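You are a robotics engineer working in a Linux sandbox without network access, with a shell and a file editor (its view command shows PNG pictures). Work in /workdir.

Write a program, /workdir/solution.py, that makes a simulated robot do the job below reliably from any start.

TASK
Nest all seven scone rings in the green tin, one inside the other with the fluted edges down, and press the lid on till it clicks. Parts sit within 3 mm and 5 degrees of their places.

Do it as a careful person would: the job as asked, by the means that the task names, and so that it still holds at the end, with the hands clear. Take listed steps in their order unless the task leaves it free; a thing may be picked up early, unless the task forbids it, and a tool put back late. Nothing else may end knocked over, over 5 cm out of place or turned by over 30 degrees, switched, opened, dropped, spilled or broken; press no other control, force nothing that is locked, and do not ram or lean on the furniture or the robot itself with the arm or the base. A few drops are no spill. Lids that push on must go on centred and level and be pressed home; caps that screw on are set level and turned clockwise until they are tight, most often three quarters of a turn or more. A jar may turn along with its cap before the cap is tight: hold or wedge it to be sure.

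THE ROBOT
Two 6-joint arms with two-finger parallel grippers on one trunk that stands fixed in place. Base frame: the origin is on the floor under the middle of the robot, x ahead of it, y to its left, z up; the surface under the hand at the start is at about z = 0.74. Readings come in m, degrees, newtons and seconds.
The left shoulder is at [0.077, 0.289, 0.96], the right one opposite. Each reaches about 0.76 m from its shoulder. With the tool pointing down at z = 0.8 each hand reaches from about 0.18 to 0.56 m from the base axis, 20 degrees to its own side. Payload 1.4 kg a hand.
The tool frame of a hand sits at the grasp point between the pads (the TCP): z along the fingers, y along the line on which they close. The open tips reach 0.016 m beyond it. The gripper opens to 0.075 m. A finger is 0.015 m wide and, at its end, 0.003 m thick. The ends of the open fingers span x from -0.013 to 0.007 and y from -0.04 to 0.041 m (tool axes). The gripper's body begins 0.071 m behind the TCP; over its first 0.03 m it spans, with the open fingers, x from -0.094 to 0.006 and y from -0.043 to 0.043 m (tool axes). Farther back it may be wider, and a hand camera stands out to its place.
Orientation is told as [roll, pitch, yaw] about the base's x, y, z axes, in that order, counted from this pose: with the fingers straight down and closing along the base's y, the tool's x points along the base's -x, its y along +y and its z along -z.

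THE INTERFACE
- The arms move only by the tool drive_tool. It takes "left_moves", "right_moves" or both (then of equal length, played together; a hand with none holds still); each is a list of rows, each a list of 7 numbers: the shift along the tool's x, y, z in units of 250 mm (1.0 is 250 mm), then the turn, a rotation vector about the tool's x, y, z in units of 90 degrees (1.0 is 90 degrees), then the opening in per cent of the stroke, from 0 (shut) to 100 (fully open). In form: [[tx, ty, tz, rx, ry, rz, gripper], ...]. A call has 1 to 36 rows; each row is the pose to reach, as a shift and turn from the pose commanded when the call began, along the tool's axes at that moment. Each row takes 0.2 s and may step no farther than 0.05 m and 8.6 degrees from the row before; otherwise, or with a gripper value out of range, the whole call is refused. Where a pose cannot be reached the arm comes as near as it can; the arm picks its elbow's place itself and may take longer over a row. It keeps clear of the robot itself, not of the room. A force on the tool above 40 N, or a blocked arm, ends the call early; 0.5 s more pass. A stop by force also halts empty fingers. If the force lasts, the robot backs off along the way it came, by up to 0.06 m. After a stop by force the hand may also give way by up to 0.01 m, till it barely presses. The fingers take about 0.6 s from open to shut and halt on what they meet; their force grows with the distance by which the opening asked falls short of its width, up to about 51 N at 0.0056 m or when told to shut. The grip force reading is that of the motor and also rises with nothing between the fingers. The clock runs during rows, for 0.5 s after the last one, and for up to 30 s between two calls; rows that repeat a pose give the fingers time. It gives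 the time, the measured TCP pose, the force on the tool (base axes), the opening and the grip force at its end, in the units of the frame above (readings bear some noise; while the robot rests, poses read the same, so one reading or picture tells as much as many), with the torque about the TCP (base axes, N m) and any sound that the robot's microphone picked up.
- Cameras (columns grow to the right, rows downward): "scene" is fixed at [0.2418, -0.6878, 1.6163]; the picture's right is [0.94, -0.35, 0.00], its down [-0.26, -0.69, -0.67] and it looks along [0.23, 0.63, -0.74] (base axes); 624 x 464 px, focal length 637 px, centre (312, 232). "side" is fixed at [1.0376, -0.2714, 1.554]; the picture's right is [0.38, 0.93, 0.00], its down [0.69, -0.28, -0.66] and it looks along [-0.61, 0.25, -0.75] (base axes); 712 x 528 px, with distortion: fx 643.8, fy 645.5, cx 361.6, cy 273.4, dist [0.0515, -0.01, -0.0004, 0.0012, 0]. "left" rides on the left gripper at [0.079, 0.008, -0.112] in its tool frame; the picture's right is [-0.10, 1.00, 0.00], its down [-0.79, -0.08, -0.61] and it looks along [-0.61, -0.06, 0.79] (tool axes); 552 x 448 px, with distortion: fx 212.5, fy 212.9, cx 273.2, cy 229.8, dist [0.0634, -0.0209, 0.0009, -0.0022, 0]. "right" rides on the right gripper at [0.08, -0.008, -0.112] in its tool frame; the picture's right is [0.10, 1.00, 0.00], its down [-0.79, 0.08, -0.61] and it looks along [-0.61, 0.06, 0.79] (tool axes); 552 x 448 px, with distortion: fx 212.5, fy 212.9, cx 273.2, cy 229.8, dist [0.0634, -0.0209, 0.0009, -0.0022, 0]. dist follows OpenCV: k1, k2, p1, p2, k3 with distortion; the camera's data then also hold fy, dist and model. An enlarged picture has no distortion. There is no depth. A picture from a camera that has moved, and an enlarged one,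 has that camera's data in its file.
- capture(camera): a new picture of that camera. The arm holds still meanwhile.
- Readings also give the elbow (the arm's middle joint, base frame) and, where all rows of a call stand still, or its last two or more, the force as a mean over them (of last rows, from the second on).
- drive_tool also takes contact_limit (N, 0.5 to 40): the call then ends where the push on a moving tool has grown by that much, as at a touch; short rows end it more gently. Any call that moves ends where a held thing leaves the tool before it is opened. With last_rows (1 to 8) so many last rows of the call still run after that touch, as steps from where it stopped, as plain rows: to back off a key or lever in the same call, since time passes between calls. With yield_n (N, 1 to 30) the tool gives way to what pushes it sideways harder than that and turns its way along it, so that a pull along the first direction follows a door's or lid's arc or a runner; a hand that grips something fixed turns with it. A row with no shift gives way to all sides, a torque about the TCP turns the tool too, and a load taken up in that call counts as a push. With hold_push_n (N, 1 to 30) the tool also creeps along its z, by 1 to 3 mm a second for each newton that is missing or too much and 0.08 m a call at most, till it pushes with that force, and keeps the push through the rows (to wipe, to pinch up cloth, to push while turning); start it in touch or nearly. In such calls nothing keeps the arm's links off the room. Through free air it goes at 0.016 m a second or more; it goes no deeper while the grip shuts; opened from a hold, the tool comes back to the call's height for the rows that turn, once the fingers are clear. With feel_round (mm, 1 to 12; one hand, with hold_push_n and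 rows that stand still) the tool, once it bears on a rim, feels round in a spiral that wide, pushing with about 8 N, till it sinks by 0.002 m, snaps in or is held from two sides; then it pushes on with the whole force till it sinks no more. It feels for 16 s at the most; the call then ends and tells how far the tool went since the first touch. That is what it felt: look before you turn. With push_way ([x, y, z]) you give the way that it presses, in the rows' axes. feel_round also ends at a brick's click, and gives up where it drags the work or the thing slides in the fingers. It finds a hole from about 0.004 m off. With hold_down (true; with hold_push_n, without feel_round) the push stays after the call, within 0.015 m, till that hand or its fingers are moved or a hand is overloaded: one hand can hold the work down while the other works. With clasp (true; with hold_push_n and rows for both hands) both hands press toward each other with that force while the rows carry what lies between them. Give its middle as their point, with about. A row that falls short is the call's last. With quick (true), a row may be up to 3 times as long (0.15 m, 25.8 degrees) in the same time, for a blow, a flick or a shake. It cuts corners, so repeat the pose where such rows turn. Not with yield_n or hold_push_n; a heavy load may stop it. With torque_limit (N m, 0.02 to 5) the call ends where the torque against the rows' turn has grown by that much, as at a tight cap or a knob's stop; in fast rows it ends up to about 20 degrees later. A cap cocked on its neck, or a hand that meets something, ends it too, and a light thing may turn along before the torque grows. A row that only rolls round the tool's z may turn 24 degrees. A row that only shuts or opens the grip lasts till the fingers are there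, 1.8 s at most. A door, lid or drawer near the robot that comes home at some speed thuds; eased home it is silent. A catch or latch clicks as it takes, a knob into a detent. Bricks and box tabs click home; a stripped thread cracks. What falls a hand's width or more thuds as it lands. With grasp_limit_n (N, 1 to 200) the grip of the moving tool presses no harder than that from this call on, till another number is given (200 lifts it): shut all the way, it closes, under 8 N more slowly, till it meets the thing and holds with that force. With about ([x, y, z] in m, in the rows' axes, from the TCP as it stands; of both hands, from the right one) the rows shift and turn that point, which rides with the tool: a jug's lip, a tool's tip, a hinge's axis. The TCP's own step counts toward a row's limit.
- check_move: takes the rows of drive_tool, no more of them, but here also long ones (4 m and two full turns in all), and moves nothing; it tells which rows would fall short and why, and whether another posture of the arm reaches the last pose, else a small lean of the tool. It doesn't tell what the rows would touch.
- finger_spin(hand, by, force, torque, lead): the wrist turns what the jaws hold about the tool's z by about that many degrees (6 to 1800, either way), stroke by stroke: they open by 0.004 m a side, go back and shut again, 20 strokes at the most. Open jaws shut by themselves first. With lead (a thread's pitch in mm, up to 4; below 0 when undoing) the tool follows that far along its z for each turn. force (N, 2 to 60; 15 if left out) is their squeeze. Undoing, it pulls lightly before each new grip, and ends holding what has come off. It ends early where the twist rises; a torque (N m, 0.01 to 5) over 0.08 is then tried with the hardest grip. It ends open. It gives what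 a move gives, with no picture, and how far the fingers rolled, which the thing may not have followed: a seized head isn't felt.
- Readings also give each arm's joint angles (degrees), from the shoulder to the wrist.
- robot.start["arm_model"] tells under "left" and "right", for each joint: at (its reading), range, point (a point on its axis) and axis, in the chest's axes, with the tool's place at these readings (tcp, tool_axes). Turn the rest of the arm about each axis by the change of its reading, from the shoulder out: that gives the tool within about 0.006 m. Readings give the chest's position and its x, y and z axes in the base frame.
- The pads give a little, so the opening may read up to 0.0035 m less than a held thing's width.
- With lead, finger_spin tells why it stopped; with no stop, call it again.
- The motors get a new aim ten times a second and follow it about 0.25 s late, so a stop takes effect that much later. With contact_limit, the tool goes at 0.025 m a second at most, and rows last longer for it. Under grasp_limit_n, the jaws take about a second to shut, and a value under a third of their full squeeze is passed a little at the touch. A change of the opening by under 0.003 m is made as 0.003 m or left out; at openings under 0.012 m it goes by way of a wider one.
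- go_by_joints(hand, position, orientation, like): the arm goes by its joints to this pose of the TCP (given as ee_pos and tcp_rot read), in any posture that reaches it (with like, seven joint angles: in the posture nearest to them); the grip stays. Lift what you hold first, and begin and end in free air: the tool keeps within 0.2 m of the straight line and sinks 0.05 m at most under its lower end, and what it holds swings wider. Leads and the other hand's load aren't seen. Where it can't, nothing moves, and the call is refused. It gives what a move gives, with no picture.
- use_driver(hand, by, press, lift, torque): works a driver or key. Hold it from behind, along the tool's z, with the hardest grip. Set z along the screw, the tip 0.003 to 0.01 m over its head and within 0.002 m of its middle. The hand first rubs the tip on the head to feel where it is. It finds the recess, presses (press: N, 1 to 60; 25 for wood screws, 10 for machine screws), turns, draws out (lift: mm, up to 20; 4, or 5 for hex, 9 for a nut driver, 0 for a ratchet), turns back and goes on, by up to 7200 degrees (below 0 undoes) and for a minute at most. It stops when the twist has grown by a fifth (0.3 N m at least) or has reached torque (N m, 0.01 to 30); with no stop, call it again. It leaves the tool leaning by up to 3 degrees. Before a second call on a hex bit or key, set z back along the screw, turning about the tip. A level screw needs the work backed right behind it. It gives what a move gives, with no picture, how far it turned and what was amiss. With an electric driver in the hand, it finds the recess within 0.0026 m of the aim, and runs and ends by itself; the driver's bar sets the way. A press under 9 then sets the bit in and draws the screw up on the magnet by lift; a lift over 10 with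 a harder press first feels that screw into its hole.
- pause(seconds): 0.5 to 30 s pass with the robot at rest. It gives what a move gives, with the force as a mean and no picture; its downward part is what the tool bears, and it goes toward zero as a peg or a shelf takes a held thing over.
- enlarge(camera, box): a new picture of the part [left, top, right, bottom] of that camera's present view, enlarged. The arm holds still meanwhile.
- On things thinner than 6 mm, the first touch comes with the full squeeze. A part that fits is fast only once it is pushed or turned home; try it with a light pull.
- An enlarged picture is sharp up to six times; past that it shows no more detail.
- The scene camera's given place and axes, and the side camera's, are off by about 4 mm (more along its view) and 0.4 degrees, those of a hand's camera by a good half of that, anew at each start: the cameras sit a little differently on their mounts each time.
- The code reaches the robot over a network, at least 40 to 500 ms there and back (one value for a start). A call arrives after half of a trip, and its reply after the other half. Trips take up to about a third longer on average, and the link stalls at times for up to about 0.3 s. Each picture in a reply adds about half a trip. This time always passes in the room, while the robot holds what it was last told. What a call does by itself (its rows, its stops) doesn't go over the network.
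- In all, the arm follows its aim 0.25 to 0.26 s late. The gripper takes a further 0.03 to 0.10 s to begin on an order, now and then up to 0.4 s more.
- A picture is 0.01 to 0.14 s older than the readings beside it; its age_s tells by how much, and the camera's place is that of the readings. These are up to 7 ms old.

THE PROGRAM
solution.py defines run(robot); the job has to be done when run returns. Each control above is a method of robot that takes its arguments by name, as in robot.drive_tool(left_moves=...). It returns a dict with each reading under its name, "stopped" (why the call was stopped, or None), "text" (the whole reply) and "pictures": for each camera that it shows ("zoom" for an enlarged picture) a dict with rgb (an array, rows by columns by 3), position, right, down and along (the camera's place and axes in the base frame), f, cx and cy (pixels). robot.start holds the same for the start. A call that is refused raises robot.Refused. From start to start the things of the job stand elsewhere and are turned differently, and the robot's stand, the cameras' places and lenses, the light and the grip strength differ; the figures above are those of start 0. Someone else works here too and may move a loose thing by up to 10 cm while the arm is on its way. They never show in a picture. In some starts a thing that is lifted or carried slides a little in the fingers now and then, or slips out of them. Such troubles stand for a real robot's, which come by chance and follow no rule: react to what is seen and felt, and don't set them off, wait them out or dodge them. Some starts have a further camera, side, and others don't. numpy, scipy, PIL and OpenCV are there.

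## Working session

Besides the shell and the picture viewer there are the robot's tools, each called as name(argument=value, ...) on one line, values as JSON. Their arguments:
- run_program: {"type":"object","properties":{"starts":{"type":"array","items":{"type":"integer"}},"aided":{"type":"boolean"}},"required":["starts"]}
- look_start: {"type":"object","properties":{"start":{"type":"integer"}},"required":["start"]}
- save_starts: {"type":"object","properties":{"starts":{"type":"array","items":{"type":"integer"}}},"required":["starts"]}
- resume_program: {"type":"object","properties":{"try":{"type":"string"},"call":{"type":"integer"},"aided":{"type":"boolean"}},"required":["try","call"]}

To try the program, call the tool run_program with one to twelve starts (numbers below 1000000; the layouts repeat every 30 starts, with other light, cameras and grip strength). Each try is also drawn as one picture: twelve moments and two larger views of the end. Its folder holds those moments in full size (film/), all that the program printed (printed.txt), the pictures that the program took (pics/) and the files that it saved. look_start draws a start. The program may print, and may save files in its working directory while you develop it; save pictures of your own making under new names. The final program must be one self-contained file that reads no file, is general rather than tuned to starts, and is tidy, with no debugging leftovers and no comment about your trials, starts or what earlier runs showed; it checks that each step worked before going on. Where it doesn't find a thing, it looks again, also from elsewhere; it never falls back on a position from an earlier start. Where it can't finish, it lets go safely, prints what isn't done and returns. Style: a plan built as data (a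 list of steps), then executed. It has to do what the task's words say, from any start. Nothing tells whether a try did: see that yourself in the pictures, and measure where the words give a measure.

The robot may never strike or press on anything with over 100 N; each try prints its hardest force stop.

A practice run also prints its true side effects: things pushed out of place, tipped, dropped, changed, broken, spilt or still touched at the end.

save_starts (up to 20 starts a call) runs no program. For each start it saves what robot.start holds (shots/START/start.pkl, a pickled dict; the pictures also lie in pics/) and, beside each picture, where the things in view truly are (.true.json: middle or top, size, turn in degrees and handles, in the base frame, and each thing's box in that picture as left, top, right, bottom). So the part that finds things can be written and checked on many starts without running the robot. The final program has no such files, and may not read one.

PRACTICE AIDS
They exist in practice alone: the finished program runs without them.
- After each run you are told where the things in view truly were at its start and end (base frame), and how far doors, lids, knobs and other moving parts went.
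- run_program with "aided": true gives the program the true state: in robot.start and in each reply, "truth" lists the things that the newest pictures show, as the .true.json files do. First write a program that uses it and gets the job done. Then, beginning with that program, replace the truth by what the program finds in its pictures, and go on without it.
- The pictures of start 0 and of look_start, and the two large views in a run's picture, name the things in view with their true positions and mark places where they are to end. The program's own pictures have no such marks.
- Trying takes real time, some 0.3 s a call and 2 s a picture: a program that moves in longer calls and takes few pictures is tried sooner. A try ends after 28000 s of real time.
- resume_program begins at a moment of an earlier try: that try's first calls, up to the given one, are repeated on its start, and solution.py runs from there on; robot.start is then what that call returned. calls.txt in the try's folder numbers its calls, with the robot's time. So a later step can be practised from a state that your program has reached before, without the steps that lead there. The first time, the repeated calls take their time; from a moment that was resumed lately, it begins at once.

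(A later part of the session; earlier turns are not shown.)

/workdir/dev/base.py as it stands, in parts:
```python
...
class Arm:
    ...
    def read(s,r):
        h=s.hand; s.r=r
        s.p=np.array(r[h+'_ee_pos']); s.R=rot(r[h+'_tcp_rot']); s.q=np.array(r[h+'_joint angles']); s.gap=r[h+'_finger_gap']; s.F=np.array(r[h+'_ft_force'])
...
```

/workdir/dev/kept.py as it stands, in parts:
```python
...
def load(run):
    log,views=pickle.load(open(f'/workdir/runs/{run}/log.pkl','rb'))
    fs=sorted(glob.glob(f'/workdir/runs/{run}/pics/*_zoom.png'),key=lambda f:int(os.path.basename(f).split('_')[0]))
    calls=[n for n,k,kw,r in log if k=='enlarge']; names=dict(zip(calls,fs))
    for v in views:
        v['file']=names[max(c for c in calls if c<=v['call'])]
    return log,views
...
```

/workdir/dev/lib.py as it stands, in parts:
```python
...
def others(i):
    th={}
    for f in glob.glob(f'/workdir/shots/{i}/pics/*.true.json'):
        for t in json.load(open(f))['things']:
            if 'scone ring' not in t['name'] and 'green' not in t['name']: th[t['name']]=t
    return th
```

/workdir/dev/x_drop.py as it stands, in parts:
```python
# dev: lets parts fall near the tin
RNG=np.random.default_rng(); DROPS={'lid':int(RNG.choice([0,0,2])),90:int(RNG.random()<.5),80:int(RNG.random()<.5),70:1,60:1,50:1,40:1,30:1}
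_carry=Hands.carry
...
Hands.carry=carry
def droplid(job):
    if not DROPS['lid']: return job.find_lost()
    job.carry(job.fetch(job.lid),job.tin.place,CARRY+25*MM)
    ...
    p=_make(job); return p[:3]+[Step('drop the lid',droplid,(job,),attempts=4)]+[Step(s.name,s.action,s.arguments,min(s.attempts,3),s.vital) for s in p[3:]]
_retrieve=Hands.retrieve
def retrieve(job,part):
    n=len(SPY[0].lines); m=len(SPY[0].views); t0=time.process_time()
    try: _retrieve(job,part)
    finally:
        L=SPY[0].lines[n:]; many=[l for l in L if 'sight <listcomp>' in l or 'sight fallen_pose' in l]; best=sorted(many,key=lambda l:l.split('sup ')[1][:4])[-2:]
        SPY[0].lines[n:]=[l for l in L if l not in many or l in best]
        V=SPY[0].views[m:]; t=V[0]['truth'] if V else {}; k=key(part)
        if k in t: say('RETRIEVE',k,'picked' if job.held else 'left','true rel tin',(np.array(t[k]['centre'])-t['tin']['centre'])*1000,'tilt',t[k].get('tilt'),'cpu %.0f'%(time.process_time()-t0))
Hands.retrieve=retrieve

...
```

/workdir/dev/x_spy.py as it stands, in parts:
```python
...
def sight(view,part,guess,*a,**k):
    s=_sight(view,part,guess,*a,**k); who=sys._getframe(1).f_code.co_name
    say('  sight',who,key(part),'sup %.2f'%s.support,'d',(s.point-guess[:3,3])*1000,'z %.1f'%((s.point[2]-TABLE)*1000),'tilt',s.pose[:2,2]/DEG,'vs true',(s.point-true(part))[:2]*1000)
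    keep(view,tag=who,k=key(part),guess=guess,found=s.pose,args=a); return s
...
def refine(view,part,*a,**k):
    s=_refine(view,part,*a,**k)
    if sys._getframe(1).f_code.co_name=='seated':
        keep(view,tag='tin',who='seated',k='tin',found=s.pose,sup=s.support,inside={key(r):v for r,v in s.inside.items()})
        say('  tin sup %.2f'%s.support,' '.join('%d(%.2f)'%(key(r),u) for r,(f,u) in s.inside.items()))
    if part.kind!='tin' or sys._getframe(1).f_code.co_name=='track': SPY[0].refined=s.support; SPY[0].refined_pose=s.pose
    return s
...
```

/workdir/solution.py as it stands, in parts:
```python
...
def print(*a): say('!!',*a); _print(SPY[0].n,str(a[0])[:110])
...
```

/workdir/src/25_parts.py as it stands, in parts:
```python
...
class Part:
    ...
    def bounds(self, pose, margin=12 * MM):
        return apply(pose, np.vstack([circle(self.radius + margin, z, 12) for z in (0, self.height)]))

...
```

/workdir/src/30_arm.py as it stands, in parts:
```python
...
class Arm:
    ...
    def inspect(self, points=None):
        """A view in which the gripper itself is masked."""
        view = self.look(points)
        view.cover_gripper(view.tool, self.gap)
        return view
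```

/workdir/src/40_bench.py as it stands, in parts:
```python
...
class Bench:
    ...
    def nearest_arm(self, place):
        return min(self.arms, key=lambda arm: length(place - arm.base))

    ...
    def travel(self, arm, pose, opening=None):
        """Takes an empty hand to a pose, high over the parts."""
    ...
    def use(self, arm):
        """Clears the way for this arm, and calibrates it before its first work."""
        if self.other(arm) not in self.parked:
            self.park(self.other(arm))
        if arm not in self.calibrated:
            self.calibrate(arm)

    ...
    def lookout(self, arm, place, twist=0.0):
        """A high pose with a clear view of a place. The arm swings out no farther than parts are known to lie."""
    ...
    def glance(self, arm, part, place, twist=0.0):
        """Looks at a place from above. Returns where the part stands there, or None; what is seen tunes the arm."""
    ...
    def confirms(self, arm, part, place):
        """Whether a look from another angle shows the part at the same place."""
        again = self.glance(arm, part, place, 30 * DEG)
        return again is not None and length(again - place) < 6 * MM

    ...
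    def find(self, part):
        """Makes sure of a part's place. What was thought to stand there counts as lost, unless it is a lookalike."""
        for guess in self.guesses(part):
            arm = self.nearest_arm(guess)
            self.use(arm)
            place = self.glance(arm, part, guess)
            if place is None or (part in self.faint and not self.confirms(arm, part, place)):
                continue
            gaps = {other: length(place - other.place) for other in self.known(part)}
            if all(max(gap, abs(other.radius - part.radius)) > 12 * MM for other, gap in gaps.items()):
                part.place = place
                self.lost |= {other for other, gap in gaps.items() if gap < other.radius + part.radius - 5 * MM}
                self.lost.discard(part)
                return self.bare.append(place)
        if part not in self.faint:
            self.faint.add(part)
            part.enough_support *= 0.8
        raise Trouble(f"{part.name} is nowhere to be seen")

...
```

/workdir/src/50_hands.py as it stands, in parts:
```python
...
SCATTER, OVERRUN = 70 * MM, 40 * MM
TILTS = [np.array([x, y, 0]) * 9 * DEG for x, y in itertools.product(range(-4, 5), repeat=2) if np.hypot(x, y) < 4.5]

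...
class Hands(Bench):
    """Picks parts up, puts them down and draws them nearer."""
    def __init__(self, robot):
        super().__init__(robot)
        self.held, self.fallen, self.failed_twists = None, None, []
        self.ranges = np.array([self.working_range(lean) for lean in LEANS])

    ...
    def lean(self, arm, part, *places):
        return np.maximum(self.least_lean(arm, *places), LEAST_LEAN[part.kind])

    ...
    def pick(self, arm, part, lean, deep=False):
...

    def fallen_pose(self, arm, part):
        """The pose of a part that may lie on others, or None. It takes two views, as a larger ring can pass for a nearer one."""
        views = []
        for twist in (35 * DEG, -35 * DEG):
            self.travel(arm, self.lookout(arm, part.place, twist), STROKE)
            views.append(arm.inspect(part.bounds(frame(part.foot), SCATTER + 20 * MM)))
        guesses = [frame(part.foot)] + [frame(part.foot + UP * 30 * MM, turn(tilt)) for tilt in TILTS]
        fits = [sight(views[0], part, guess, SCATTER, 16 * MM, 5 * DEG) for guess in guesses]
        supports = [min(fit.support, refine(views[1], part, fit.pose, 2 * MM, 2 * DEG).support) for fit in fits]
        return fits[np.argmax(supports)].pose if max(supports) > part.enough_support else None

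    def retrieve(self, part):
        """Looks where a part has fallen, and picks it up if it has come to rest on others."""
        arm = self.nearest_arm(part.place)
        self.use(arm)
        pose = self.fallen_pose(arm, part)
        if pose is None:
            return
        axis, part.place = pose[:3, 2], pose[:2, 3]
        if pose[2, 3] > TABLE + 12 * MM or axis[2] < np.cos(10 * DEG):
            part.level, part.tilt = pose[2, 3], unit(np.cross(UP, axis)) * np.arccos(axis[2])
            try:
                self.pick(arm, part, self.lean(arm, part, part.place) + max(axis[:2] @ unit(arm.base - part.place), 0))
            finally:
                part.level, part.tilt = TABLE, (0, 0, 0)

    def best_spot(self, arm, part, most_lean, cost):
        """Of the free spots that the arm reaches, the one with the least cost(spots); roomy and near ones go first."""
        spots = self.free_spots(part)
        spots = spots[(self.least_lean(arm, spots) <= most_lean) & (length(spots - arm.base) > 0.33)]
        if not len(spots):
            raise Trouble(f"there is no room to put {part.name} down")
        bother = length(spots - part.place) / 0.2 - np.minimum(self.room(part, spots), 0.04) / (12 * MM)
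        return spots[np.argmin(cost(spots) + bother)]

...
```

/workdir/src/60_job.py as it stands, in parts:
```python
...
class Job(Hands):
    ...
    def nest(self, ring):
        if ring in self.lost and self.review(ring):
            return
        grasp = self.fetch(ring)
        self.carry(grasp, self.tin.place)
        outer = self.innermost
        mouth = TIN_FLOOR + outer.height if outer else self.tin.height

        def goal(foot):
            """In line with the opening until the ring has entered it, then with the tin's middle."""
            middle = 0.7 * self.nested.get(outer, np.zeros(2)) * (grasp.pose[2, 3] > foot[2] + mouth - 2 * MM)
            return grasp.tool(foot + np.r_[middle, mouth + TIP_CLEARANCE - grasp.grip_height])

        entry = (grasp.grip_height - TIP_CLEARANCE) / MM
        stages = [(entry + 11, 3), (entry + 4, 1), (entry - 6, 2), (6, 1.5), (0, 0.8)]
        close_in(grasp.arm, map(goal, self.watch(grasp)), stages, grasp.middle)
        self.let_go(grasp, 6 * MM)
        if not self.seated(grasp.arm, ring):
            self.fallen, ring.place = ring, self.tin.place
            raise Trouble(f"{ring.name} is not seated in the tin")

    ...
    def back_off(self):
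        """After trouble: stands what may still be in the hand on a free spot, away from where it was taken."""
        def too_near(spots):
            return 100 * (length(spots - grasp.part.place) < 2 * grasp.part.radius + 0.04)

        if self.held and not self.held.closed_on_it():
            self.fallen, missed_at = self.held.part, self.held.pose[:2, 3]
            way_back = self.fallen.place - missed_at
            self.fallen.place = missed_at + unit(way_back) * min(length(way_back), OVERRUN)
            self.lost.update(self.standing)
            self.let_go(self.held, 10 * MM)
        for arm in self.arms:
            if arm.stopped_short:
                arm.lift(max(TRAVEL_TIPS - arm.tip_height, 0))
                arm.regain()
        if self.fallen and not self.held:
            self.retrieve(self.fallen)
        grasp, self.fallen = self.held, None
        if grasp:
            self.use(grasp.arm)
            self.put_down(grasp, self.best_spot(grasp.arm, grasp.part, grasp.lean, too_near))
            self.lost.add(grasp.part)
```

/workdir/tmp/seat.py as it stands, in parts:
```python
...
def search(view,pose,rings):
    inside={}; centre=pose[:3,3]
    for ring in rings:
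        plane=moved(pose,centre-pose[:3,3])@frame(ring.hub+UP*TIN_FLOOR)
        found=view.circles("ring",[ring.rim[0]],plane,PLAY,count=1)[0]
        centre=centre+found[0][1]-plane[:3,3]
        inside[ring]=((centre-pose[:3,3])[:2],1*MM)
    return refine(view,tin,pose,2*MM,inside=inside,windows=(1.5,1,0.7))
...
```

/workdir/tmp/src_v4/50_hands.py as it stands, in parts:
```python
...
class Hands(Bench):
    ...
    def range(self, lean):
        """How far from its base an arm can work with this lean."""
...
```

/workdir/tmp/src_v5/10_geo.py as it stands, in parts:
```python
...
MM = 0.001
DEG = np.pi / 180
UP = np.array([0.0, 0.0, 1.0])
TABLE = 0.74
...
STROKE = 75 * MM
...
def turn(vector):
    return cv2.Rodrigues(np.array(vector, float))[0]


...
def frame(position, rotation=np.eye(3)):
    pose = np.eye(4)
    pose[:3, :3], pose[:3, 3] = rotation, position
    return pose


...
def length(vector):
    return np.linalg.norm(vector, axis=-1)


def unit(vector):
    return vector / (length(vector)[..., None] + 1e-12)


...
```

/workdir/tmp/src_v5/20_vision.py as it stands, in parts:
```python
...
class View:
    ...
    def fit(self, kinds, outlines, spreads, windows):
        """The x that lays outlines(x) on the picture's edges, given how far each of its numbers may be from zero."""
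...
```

View /workdir/runs/038_start149/film.png

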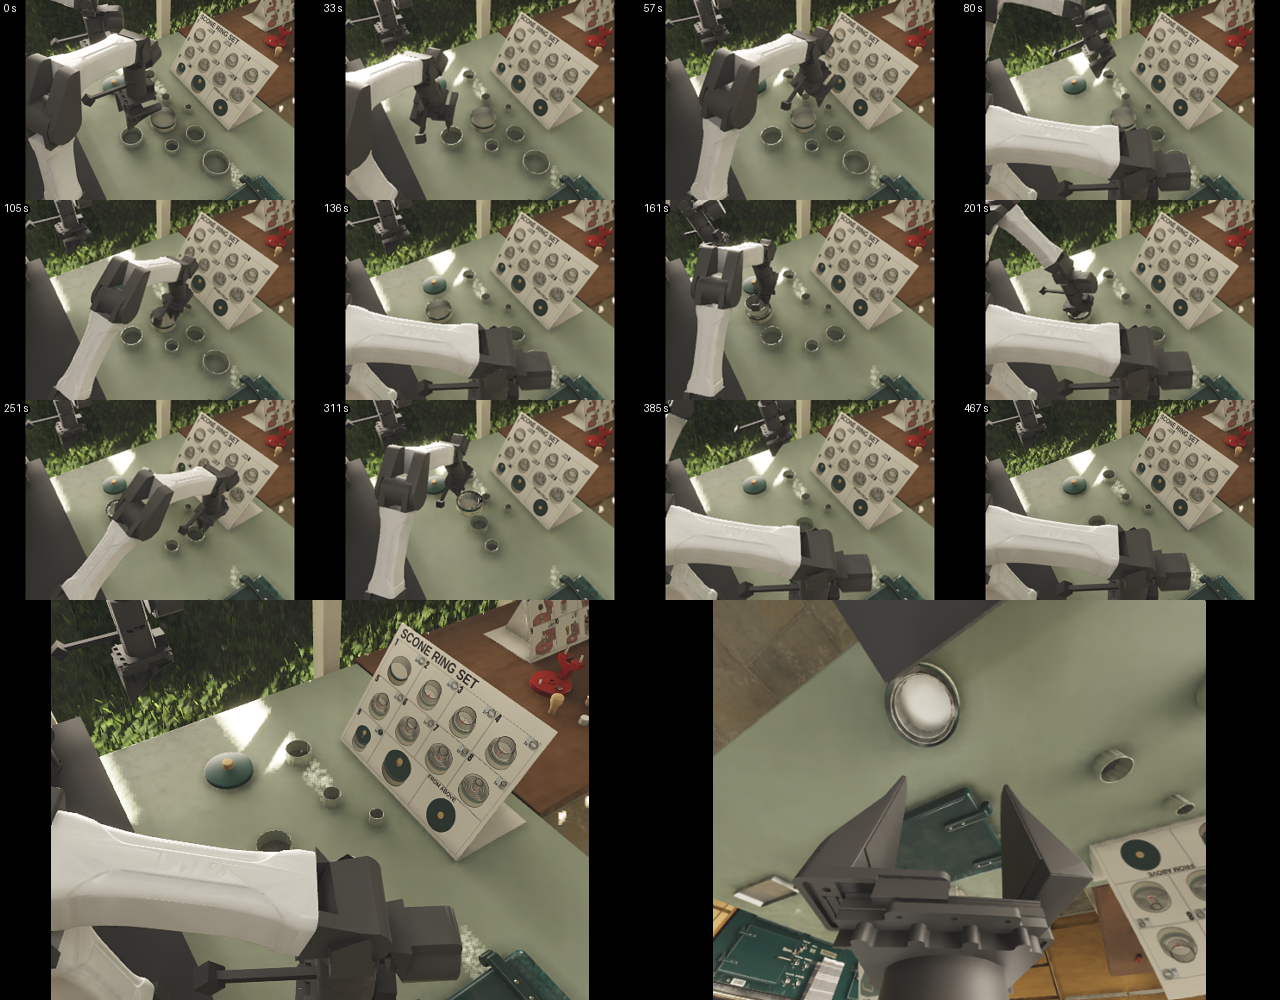

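```bash
cd /workdir && grep -E '!!|DROP|FALLEN|RETRIEVE|picked|put down' runs/038_start149/trace.txt | cut -c1-220; echo; grep -E '!!|DROP|FALLEN|RETRIEVE|picked|put down' runs/038_start141/trace.txt | cut -c1-260
```

```text
102 picked tin right lean 12 gap 2.9 grip_height 28.2 tilt [ 1.1 -0.3]
108 put down tin [350.  50.]
127 picked 90 right lean 12 gap 1.5 grip_height 22.0 tilt [ 0.2 -0.3]
199 picked 80 left lean 12 gap 0.8 grip_height 24.4 tilt [0.6 0.4]
239 picked 70 right lean 12 gap 1.1 grip_height 24.1 tilt [0.3 0. ]
243 DROP 70 at 78
243 !! Could not nest the 70 mm ring: dropped.
249 FALLEN 70 true tilt 44 z 20 found tilt 10 z 33 err [-57.6  42.5  12.5]
269 RETRIEVE 70 picked true rel tin [ 42. -57.  16.] tilt 44 cpu 12
269 !! Could not back off: the 70 mm ring has slipped.
272 !! Could not back off: something stands where the 70 mm ring was to go.
276 !! Could not back off: something stands where the 70 mm ring was to go.
370 picked 70 right lean 12 gap 2.1 grip_height 23.9 tilt [-2.4 -2.8]
373 !! Could not nest the 70 mm ring: the tin is no longer where it was.
380 put down 70 [380. -40.]
386 !! Could not nest the 70 mm ring: the right arm stopped short (out of reach).
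389 !! Not done: nest the 70 mm ring; centre the 70 mm ring; nest the 60 mm ring; centre the 60 mm ring; nest the 50 mm ring; centre the 50 mm ring; nest the 40 mm ring; centre the 40 mm ring; nest the 30 mm ring; centre

 83 picked tin left lean 12 gap 3.4 grip_height 29.1 tilt [0.6 0.4]
 89 put down tin [480. 130.]
130 picked 90 left lean 36 gap 0.8 grip_height 17.9 tilt [0.5 0. ]
136 put down 90 [560. 220.]
155 picked 90 left lean 12 gap 0.4 grip_height 22.4 tilt [0.2 1. ]
159 DROP 90 at 83
159 !! Could not nest the 90 mm ring: dropped.
165 FALLEN 90 true tilt 35 z 23 found tilt 35 z 26 err [-6.6 -4.4 -0. ]
184 RETRIEVE 90 left true rel tin [43. 49. 19.] tilt 35 cpu 12
184 !! Could not back off: the left arm stopped short (out of reach).
190 FALLEN 90 true tilt 35 z 23 found tilt 36 z 26 err [-6.4 -5.1 -0.5]
209 RETRIEVE 90 left true rel tin [43. 49. 19.] tilt 35 cpu 13
209 !! Could not back off: the left arm stopped short (out of reach).
215 FALLEN 90 true tilt 35 z 23 found tilt 36 z 26 err [-6.8 -4.6 -0.1]
234 RETRIEVE 90 left true rel tin [43. 49. 19.] tilt 35 cpu 11
234 !! Could not back off: the left arm stopped short (out of reach).
292 !! Could not nest the 90 mm ring: the 90 mm ring is no longer where it was.
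297 RETRIEVE 90 left true rel tin [43. 49. 19.] tilt 35 cpu 0
297 !! Could not back off: the left arm stopped short (stopped in row 10 (left hand): the arm was blocked (forearm on something outside); the commanded pose is now the measured one).
303 FALLEN 90 true tilt 35 z 23 none
303 RETRIEVE 90 left true rel tin [43. 49. 19.] tilt 35 cpu 12
304 !! Could not nest the 90 mm ring: the left arm stopped short (stopped in row 2 (left hand): the arm was blocked; the commanded pose is now the measured one).
307 !! Not done: nest the 90 mm ring; centre the 90 mm ring; nest the 80 mm ring; centre the 80 mm ring; nest the 70 mm ring; centre the 70 mm ring; nest the 60 mm ring; centre the 60 mm ring; nest the 50 mm ring; centre the 50 mm ring; nest the 40 mm ring; ce
```

```bash
cd /workdir && awk '$1>=234 && $1<=307' runs/038_start141/trace.txt | cut -c1-200; grep -c confirms runs/038_start141/solution.py; python - <<'E'
import pickle,numpy as np
np.set_printoptions(precision=3,suppress=True,linewidth=200)
log,views=pickle.load(open('runs/038_start141/log.pkl','rb'))
for n,k,kw,r in log:
    if 262<=n<=307 and k!='enlarge' and 'left_ee_pos' in r: print(n,k,r['left_ee_pos'],r['left_tcp_rot'],r['left_elbow'],str(r.get('stopped'))[:100])
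E
```

```text
234 RETRIEVE 90 left true rel tin [43. 49. 19.] tilt 35 cpu 11
234 !! Could not back off: the left arm stopped short (out of reach).
236   sight glance tin sup 0.44 d [ 0.1 -0.1 -0. ] z -0.0 tilt [-0.1  0.5] vs true [-7.1 -6.1]
236   learn left [ 0.5 -0.   0.1  1.1 -0.2 -2.8]
238   sight spot_tin tin sup 0.45 d [-0.5 -0.2 -0. ] z -0.0 tilt [0.  0.4] vs true [-7.7 -6.2]
238   tin sup 0.44 90(0.08)
238 seated 90 False 
240   sight glance 90 sup 0.16 d [10.   6.4 -6. ] z -6.0 tilt [2.  2.4] vs true [-2.9 -5.3]
266   sight glance 90 sup 0.25 d [-19.4  12.2  11.5] z 11.5 tilt [-1.5  0.2] vs true [-374.4  451.2]
268   sight glance 90 sup 0.34 d [ 21.5 -11.9   5.5] z 5.5 tilt [-2.1  0.5] vs true [-484.5  403.1]
268   learn left [ 0.3 -0.1  0.3  1.  -0.5 -3.9]
270   sight glance 80 sup 0.63 d [-2.1 -2.8 -0.4] z -0.4 tilt [0.1 0.3] vs true [-6.1 -4.4]
270   learn left [ 0.3 -0.1  0.2  1.  -0.4 -3.8]
272   sight glance 70 sup 0.63 d [-3.2 -1.6  2.6] z 2.6 tilt [0.  0.6] vs true [-9. -9.]
272   learn left [ 0.3 -0.1  0.2  1.  -0.5 -4. ]
274   sight glance 60 sup 0.64 d [-1.9  0.3  0.2] z 0.2 tilt [ 0.4 -0.5] vs true [-3.3 -0.3]
274   learn left [ 0.3 -0.1  0.2  1.  -0.5 -4. ]
276   sight glance 50 sup 0.05 d [ 26.6 -16.6  -9.9] z -9.9 tilt [-0.1  0. ] vs true [-48.3  35.3]
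283   sight glance 50 sup 0.63 d [ 0.8 -0.   1.8] z 1.8 tilt [-0.1  0.2] vs true [-5.1 -7.2]
283   learn left [ 0.3 -0.1  0.2  1.1 -0.5 -4. ]
285   sight glance 40 sup 0.68 d [-1.  -0.3  1.1] z 1.1 tilt [ 0.8 -0.3] vs true [-5.4  2. ]
285   learn left [ 0.3 -0.1  0.2  1.  -0.5 -4.1]
287   sight glance 30 sup 0.67 d [ 0.9 -2.1 -3.1] z -3.1 tilt [-1.1  0.2] vs true [-1.2 -3. ]
287   learn left [ 0.3 -0.1  0.2  1.1 -0.5 -4.1]
289   sight glance lid sup 0.44 d [0.2 1.1 1.6] z 1.6 tilt [ 0.4 -0.9] vs true [-1.9  3.6]
289   learn left [ 0.2 -0.1  0.2  1.1 -0.6 -4.2]
292   sight follow 90 sup 0.21 d [-4.3 17.7 12.2] z 12.2 tilt [-0.  -0.1] vs true [-488.9  422.1]
292 !! Could not nest the 90 mm ring: the 90 mm ring is no longer where it was.
297 RETRIEVE 90 left true rel tin [43. 49. 19.] tilt 35 cpu 0
297 !! Could not back off: the left arm stopped short (stopped in row 10 (left hand): the arm was blocked (forearm on something outside); the commanded pose is now the measured one).
303   sight fallen_pose 90 sup 0.31 d [ 48.2  83.7 -19.9] z 10.1 tilt [-25.6  17. ] vs true [-436.4  488.1]
303   sight fallen_pose 90 sup 0.30 d [-61.7  72.6  26.8] z 56.8 tilt [35.5 10.1] vs true [-546.3  476.9]
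303 FALLEN 90 true tilt 35 z 23 none
303 RETRIEVE 90 left true rel tin [43. 49. 19.] tilt 35 cpu 12
304 !! Could not nest the 90 mm ring: the left arm stopped short (stopped in row 2 (left hand): the arm was blocked; the commanded pose is now the measured one).
307 !! Not done: nest the 90 mm ring; centre the 90 mm ring; nest the 80 mm ring; centre the 80 mm ring; nest the 70 mm ring; centre the 70 mm ring; nest the 60 mm ring; centre the 60 mm ring; nest th
2
265 drive_tool [0.264, 0.4834, 0.934] [-1.0, -18.0, 97.0] [0.0627, 0.3031, 1.2239] None
267 drive_tool [0.2418, 0.4662, 0.9341] [-1.8, -22.9, 128.3] [0.053, 0.294, 1.222] None
269 drive_tool [0.3778, 0.2622, 0.9324] [-0.4, -13.0, -2.3] [0.1201, 0.2931, 1.221] None
271 drive_tool [0.5174, 0.0912, 0.9347] [-1.8, -24.2, -19.6] [0.2349, 0.2212, 1.1599] None
273 drive_tool [0.3575, 0.4123, 0.9319] [-0.2, -12.6, 25.0] [0.1158, 0.321, 1.221] None
275 drive_tool [0.5497, 0.2958, 0.9342] [-0.8, -13.3, 4.2] [0.292, 0.2989, 1.118] None
277 drive_tool [0.5497, 0.2956, 0.9339] [-0.8, -12.9, 4.0] [0.2948, 0.2991, 1.1141] None
282 drive_tool [0.5589, 0.2483, 0.9277] [-1.2, -20.0, -1.1] [0.268, 0.2791, 1.1441] None
284 drive_tool [0.2858, 0.3973, 0.9362] [0.3, -6.1, 27.8] [0.0737, 0.3061, 1.2239] None
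286 drive_tool [0.4619, 0.3418, 0.9336] [-0.6, -12.9, 10.6] [0.2011, 0.3151, 1.194] None
288 drive_tool [0.3177, 0.5288, 0.9304] [0.1, -12.6, 46.1] [0.124, 0.3571, 1.216] None
291 drive_tool [0.0617, 0.5443, 0.9381] [0.8, -10.2, 93.8] [0.06, 0.296, 1.2233] None
293 drive_tool [0.0611, 0.5386, 0.9412] [1.5, -8.9, 93.6] [0.06, 0.296, 1.2233] None
294 go_by_joints [0.0612, 0.5383, 0.9411] [1.5, -8.8, 93.7] [0.06, 0.296, 1.2233] None
295 drive_tool [0.0477, 0.5429, 0.9295] [5.4, -7.9, 62.3] [0.06, 0.295, 1.2228] None
297 drive_tool [0.0817, 0.5386, 0.9334] [-4.6, -7.6, 114.1] [0.06, 0.294, 1.223] stopped in row 10 (left hand): the arm was blocked (forearm on something outside); the commanded pos
298 drive_tool [0.0817, 0.5386, 0.9333] [-4.6, -7.6, 114.1] [0.06, 0.294, 1.223] None
299 go_by_joints [0.0825, 0.5381, 0.9332] [-4.6, -7.6, 114.0] [0.06, 0.294, 1.223] None
300 drive_tool [0.0494, 0.5437, 0.9308] [5.3, -8.2, 62.1] [0.06, 0.294, 1.223] None
302 drive_tool [0.0794, 0.5406, 0.933] [-5.3, -7.6, 124.9] [0.06, 0.29, 1.2219] None
304 drive_tool [0.0817, 0.5365, 0.9328] [-5.4, -7.1, 124.2] [0.0599, 0.2879, 1.2219] stopped in row 2 (left hand): the arm was blocked; the commanded pose is now the measured one
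305 drive_tool [0.0818, 0.5366, 0.9327] [-5.4, -7.1, 124.2] [0.0599, 0.2879, 1.2219] None
306 go_by_joints [0.0821, 0.5363, 0.9327] [-5.4, -7.1, 124.1] [0.0599, 0.2879, 1.2219] None
307 drive_tool [0.2661, 0.2989, 0.9585] [0.2, -1.5, 5.0] [0.053, 0.3001, 1.2229] None
```

View /workdir/runs/038_start141/film.png

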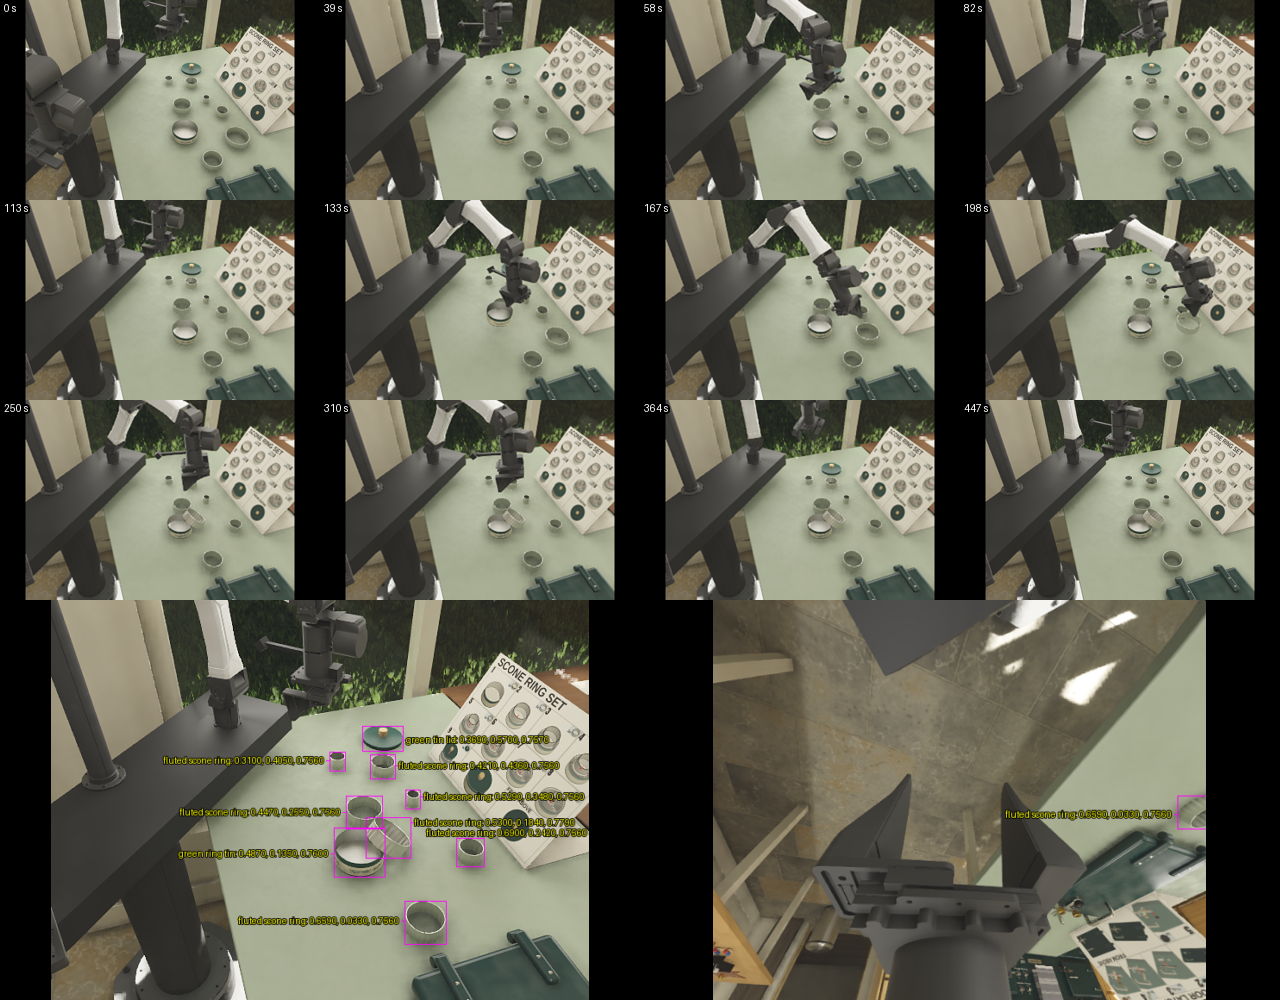

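```bash
cd /workdir && cat > tmp/sup.py <<'E'
import glob,re,numpy as np,collections
S=collections.defaultdict(list);F=collections.defaultdict(list)
for f in glob.glob('runs/0[23]*/trace.txt'):
    if int(f.split('/')[1][:3])<28: continue
    for l in open(f):
        m=re.search(r'sight glance (\w+) sup ([\d.-]+) d \[(.*?)\] z ([\d.-]+) tilt \[(.*?)\] vs true \[(.*?)\]',l)
        if m:
            k=m[1];s=float(m[2]);e=np.linalg.norm(np.array(m[6].split(),float))
            if np.isnan(e): continue
            (S if e<35 else F)[k].append((s,f.split('/')[1],l[:4]))
for k in ['tin','lid']+[str(d) for d in range(90,20,-10)]:
    a=np.array([s for s,*_ in S[k]]); bar={'tin':.25,'lid':.22}.get(k) or .48-int(k)/600
    b=np.array([s for s,*_ in F[k]])
    print(k,'bar %.2f'%bar,len(a),np.percentile(a,[0,1,3,10,50]).round(2),'under',(a<bar).sum(),'weak',((a>=bar)&(a<1.3*bar)).sum(),'| false',len(b),np.sort(b)[::-1][:6])
    print('    ',sorted(S[k])[:4])
E
python tmp/sup.py
```

```text
tin bar 0.25 301 [0.03 0.33 0.36 0.4  0.49] under 2 weak 1 | false 8 [0.53 0.08 0.07 0.06 0.05 0.05]
     [(0.03, '038_start149', '280 '), (0.05, '029_start104', ' 74 '), (0.31, '037_start153', '186 '), (0.33, '037_start153', '130 ')]
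lid bar 0.22 135 [0.1  0.11 0.18 0.35 0.45] under 6 weak 4 | false 26 [0.48 0.48 0.26 0.25 0.24 0.24]
     [(0.1, '037_start151', '289 '), (0.11, '037_start157', '247 '), (0.12, '037_start157', '333 '), (0.13, '037_start151', '183 ')]
90 bar 0.33 227 [0.13 0.16 0.16 0.4  0.63] under 9 weak 45 | false 35 [0.34 0.28 0.28 0.27 0.27 0.25]
     [(0.13, '037_start165', '244 '), (0.13, '037_start165', '344 '), (0.16, '029_start128', '358 '), (0.16, '029_start128', '383 ')]
80 bar 0.35 204 [0.09 0.16 0.45 0.54 0.62] under 4 weak 3 | false 48 [0.34 0.33 0.32 0.32 0.32 0.32]
     [(0.09, '034_start168', '144 '), (0.15, '038_start160', '328 '), (0.16, '038_start155', '346 '), (0.16, '038_start160', '521 ')]
70 bar 0.36 211 [0.15 0.21 0.22 0.46 0.65] under 18 weak 6 | false 25 [0.33 0.31 0.25 0.24 0.23 0.23]
     [(0.15, '036_start176', '213 '), (0.21, '031_start128', '449 '), (0.21, '031_start128', '541 '), (0.22, '031_start128', '275 ')]
60 bar 0.38 237 [0.31 0.42 0.48 0.53 0.64] under 2 weak 13 | false 17 [0.36 0.36 0.35 0.35 0.35 0.35]
     [(0.31, '038_start157', '708 '), (0.36, '038_start157', '878 '), (0.39, '038_start157', '876 '), (0.48, '028_start97', ' 31 ')]
50 bar 0.40 203 [0.48 0.53 0.57 0.6  0.69] under 0 weak 2 | false 2 [0.19 0.05]
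     [(0.48, '029_start126', ' 37 '), (0.49, '029_start116', ' 58 '), (0.53, '029_start126', ' 64 '), (0.54, '028_start99', ' 31 ')]
40 bar 0.41 231 [0.42 0.49 0.53 0.58 0.67] under 0 weak 8 | false 5 [0.2  0.2  0.14 0.14 0.07]
     [(0.42, '036_start171', ' 68 '), (0.47, '028_start99', ' 62 '), (0.48, '028_start97', '406 '), (0.51, '029_start116', ' 60 ')]
30 bar 0.43 237 [0.44 0.45 0.48 0.55 0.66] under 0 weak 25 | false 0 []
     [(0.44, '029_start128', ' 43 '), (0.45, '031_start128', ' 43 '), (0.45, '033_start128', ' 43 '), (0.46, '029_start128', ' 31 ')]
```

```bash
cd /workdir && grep -E -B2 'FALLEN lid' runs/03[78]_*/trace.txt | cut -c1-210; grep -E 'RETRIEVE lid' runs/03[78]_*/trace.txt | cut -c1-200
```

```text
runs/038_start148/trace.txt- 92   sight fallen_pose lid sup 0.44 d [ -2.  -11.1  -4.5] z 25.5 tilt [-3.8 25.6] vs true [-5.7 -3.5]
runs/038_start148/trace.txt- 92   sight fallen_pose lid sup 0.44 d [ -1.5 -10.8  -5.6] z 24.4 tilt [-4.5 25.3] vs true [-5.1 -3.2]
runs/038_start148/trace.txt: 92 FALLEN lid true tilt 27 z 23 found tilt 26 z 24 err [-6.3  3.9  0.2]
--
runs/038_start148/trace.txt-157   sight fallen_pose lid sup 0.45 d [-2.4 -1.6 -4.6] z 25.4 tilt [-2.6 25.7] vs true [-6.4 -3.5]
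runs/038_start148/trace.txt-157   sight fallen_pose lid sup 0.45 d [-2.3 -1.6 -4.6] z 25.4 tilt [-2.7 25.6] vs true [-6.3 -3.5]
runs/038_start148/trace.txt:157 FALLEN lid true tilt 27 z 23 found tilt 27 z 25 err [-7.1  3.9  1.2]
runs/037_start151/trace.txt:112 RETRIEVE lid left true rel tin [249. 296.  -3.] tilt 0 cpu 0
runs/037_start151/trace.txt:158 RETRIEVE lid left true rel tin [42. 77. 17.] tilt 24 cpu 0
runs/037_start153/trace.txt:128 RETRIEVE lid left true rel tin [ 6. 14. 33.] tilt 9 cpu 0
runs/037_start155/trace.txt:157 RETRIEVE lid left true rel tin [-4. 67. 20.] tilt 28 cpu 12
runs/037_start155/trace.txt:161 RETRIEVE lid left true rel tin [-9. 67. 20.] tilt 27 cpu 0
runs/037_start155/trace.txt:228 RETRIEVE lid left true rel tin [-20.  83.  17.] tilt 24 cpu 0
runs/037_start157/trace.txt:139 RETRIEVE lid left true rel tin [-24.  64.  20.] tilt 27 cpu 8
runs/037_start159/trace.txt:156 RETRIEVE lid picked true rel tin [55. 86. 16.] tilt 22 cpu 9
runs/037_start159/trace.txt:207 RETRIEVE lid left true rel tin [45. 55. 19.] tilt 26 cpu 0
runs/037_start160/trace.txt:117 RETRIEVE lid left true rel tin [58. 82. 33.] tilt 4 cpu 0
runs/037_start161/trace.txt:129 RETRIEVE lid picked true rel tin [25. 62. 20.] tilt 28 cpu 9
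runs/037_start161/trace.txt:196 RETRIEVE lid picked true rel tin [25. 63. 20.] tilt 27 cpu 8
runs/037_start165/trace.txt:129 RETRIEVE lid picked true rel tin [ 0.  0. 29.] tilt 0 cpu 7
runs/037_start165/trace.txt:185 RETRIEVE lid left true rel tin [-20. -66.  19.] tilt 27 cpu 0
runs/038_start148/trace.txt:106 RETRIEVE lid picked true rel tin [-9. 68. 19.] tilt 27 cpu 8
runs/038_start148/trace.txt:173 RETRIEVE lid picked true rel tin [-5. 69. 19.] tilt 27 cpu 8
```

```bash
cd /workdir && cp -r src tmp/src_v6 && python - <<'E'
import re
def sub(f,a,b):
    s=open(f).read(); assert s.count(a)==1,(f,a,s.count(a)); open(f,'w').write(s.replace(a,b))
sub('src/40_bench.py','''        """Makes sure of a part's place. What was thought to stand there counts as lost, unless it is a lookalike."""
        for guess in self.guesses(part):
            arm = self.nearest_arm(guess)
            self.use(arm)
            place = self.glance(arm, part, guess)
            if place is None or (part in self.faint and not self.confirms(arm, part, place)):
                continue
''','''        """Makes sure of a part's place. What was thought to stand there counts as lost, unless it is a lookalike."""
        for guess in self.guesses(part):
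            arm = self.nearest_arm(guess)
            self.use(arm)
            place, doubtful = self.glance(arm, part, guess), guess is not part.place or part in self.faint
            if place is None or (doubtful and not self.confirms(arm, part, place)):
                continue
''')
s=open('src/50_hands.py').read()
a=s.index('    def fallen_pose'); b=s.index('    def best_spot')
s=s[:a]+'''    def fallen_pose(self, arm, part):
        """The pose, if two views agree on one, of a part that may lean or lie on others."""
        views = []
        for twist in (35 * DEG, -35 * DEG):
            self.travel(arm, self.lookout(arm, part.place, twist), STROKE)
            views.append(arm.inspect(part.bounds(frame(part.foot), SCATTER + 20 * MM)))
        guesses = [frame(part.foot)] + [frame(part.foot + UP * 30 * MM, turn(tilt)) for tilt in TILTS]
        fits = [sight(views[0], part, guess, SCATTER, 16 * MM, 5 * DEG) for guess in guesses]
        supports = [min(fit.support, refine(views[1], part, fit.pose, 2 * MM, 2 * DEG).support) for fit in fits]
        return fits[np.argmax(supports)].pose if max(supports) > 1.3 * part.enough_support else None

    def retrieve_lid(self):
        """Looks where the lid has fallen, and picks it up if it has come to rest on something."""
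        arm, lid = self.nearest_arm(self.lid.place), self.lid
        self.use(arm)
        pose = self.fallen_pose(arm, lid)
        if pose is None:
            return
        axis, lid.place = pose[:3, 2], pose[:2, 3]
        if pose[2, 3] > TABLE + 12 * MM or axis[2] < np.cos(10 * DEG):
            lid.level, lid.tilt = pose[2, 3], unit(np.cross(UP, axis)) * np.arccos(axis[2])
            try:
                self.pick(arm, lid, self.lean(arm, lid, lid.place) + max(axis[:2] @ unit(arm.base - lid.place), 0))
            finally:
                lid.level, lid.tilt = TABLE, (0, 0, 0)

'''+s[b:]
open('src/50_hands.py','w').write(s)
sub('src/50_hands.py','range(-4, 5), repeat=2) if np.hypot(x, y) < 4.5]','range(-3, 4), repeat=2) if np.hypot(x, y) < 3.7]')
sub('src/50_hands.py','self.held, self.fallen, self.failed_twists = None, None, []','self.held, self.lid_fell, self.failed_twists = None, False, []')
sub('src/60_job.py','''            self.fallen, ring.place = ring, self.tin.place
''','')
sub('src/60_job.py','''            self.fallen, missed_at = self.held.part, self.held.pose[:2, 3]
            way_back = self.fallen.place - missed_at
            self.fallen.place = missed_at + unit(way_back) * min(length(way_back), OVERRUN)
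''','''            part, missed_at = self.held.part, self.held.pose[:2, 3]
            way_back = part.place - missed_at
            part.place, self.lid_fell = missed_at + unit(way_back) * min(length(way_back), OVERRUN), part is self.lid
''')
sub('src/60_job.py','''        if self.fallen and not self.held:
            self.retrieve(self.fallen)
        grasp, self.fallen = self.held, None
''','''        if self.lid_fell and not self.held:
            self.retrieve_lid()
        grasp, self.lid_fell = self.held, False
''')
s=open('dev/x_drop.py').read()
s=s.replace("DROPS={'lid':int(RNG.choice([0,0,2])),90:int(RNG.random()<.5),80:int(RNG.random()<.5),70:1,60:1,50:1,40:1,30:1}","DROPS={'lid':2,90:0,80:0,70:0,60:0,50:0,40:0,30:0}")
s=s.replace("_retrieve=Hands.retrieve","_retrieve=Hands.retrieve_lid").replace("def retrieve(job,part):\n","def retrieve(job):\n    part=job.lid\n").replace("_retrieve(job,part)","_retrieve(job)").replace("Hands.retrieve=retrieve","Hands.retrieve_lid=retrieve")
a=s.index('def droplid'); b=s.index('_retrieve=')
s=s[:a]+s[b:]
open('dev/x_droplid.py','w').write(s)
E
cat dev/x_droplid.py; ./mk.sh dev/x_spy.py dev/x_droplid.py && echo built
```

```text
# dev: lets parts fall near the tin
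RNG=np.random.default_rng(); DROPS={'lid':2,90:0,80:0,70:0,60:0,50:0,40:0,30:0}
_carry=Hands.carry
def carry(job,g,place,height=CARRY):
    k=key(g.part)
    if sys._getframe(1).f_code.co_name not in('nest','shut','droplid') or not DROPS[k]: return _carry(job,g,place,height)
    DROPS[k]-=1; way=unit(g.pose[:2,3]-place); d=RNG.uniform(0.003,0.045+g.part.radius)
    _carry(job,g,place+way*d,height); g.arm.grip(g.arm.gap+12*MM)
    g.arm.go(moved(g.arm.pose,np.r_[-way*0.04,0.012])); g.arm.grip(0); g.arm.reply['stopped']='held thing left'
    say('DROP',k,'at %.0f'%(d*1000)); raise Trouble('dropped')
Hands.carry=carry
_retrieve=Hands.retrieve_lid
def retrieve(job):
    part=job.lid
    n=len(SPY[0].lines); m=len(SPY[0].views); t0=time.process_time()
    try: _retrieve(job)
    finally:
        L=SPY[0].lines[n:]; many=[l for l in L if 'sight <listcomp>' in l or 'sight fallen_pose' in l]; best=sorted(many,key=lambda l:l.split('sup ')[1][:4])[-2:]
        SPY[0].lines[n:]=[l for l in L if l not in many or l in best]
        V=SPY[0].views[m:]; t=V[0]['truth'] if V else {}; k=key(part)
        if k in t: say('RETRIEVE',k,'picked' if job.held else 'left','true rel tin',(np.array(t[k]['centre'])-t['tin']['centre'])*1000,'tilt',t[k].get('tilt'),'cpu %.0f'%(time.process_time()-t0))
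Hands.retrieve_lid=retrieve

def _fp(r,job,arm,part):
    t=SPY[0].truth.get(key(part),{})
    say('FALLEN',key(part),'true tilt',t.get('tilt'),'z %.0f'%((true(part)[2]-TABLE)*1000-16),*(['none'] if r is None else ['found tilt %.0f z %.0f err'%(np.arccos(r[2,2])/DEG,(r[2,3]-TABLE)*1000),(apply(r,UP*part.height/2)-true(part))*1000]))
wrap(Hands,'fallen_pose',_fp)
built
```

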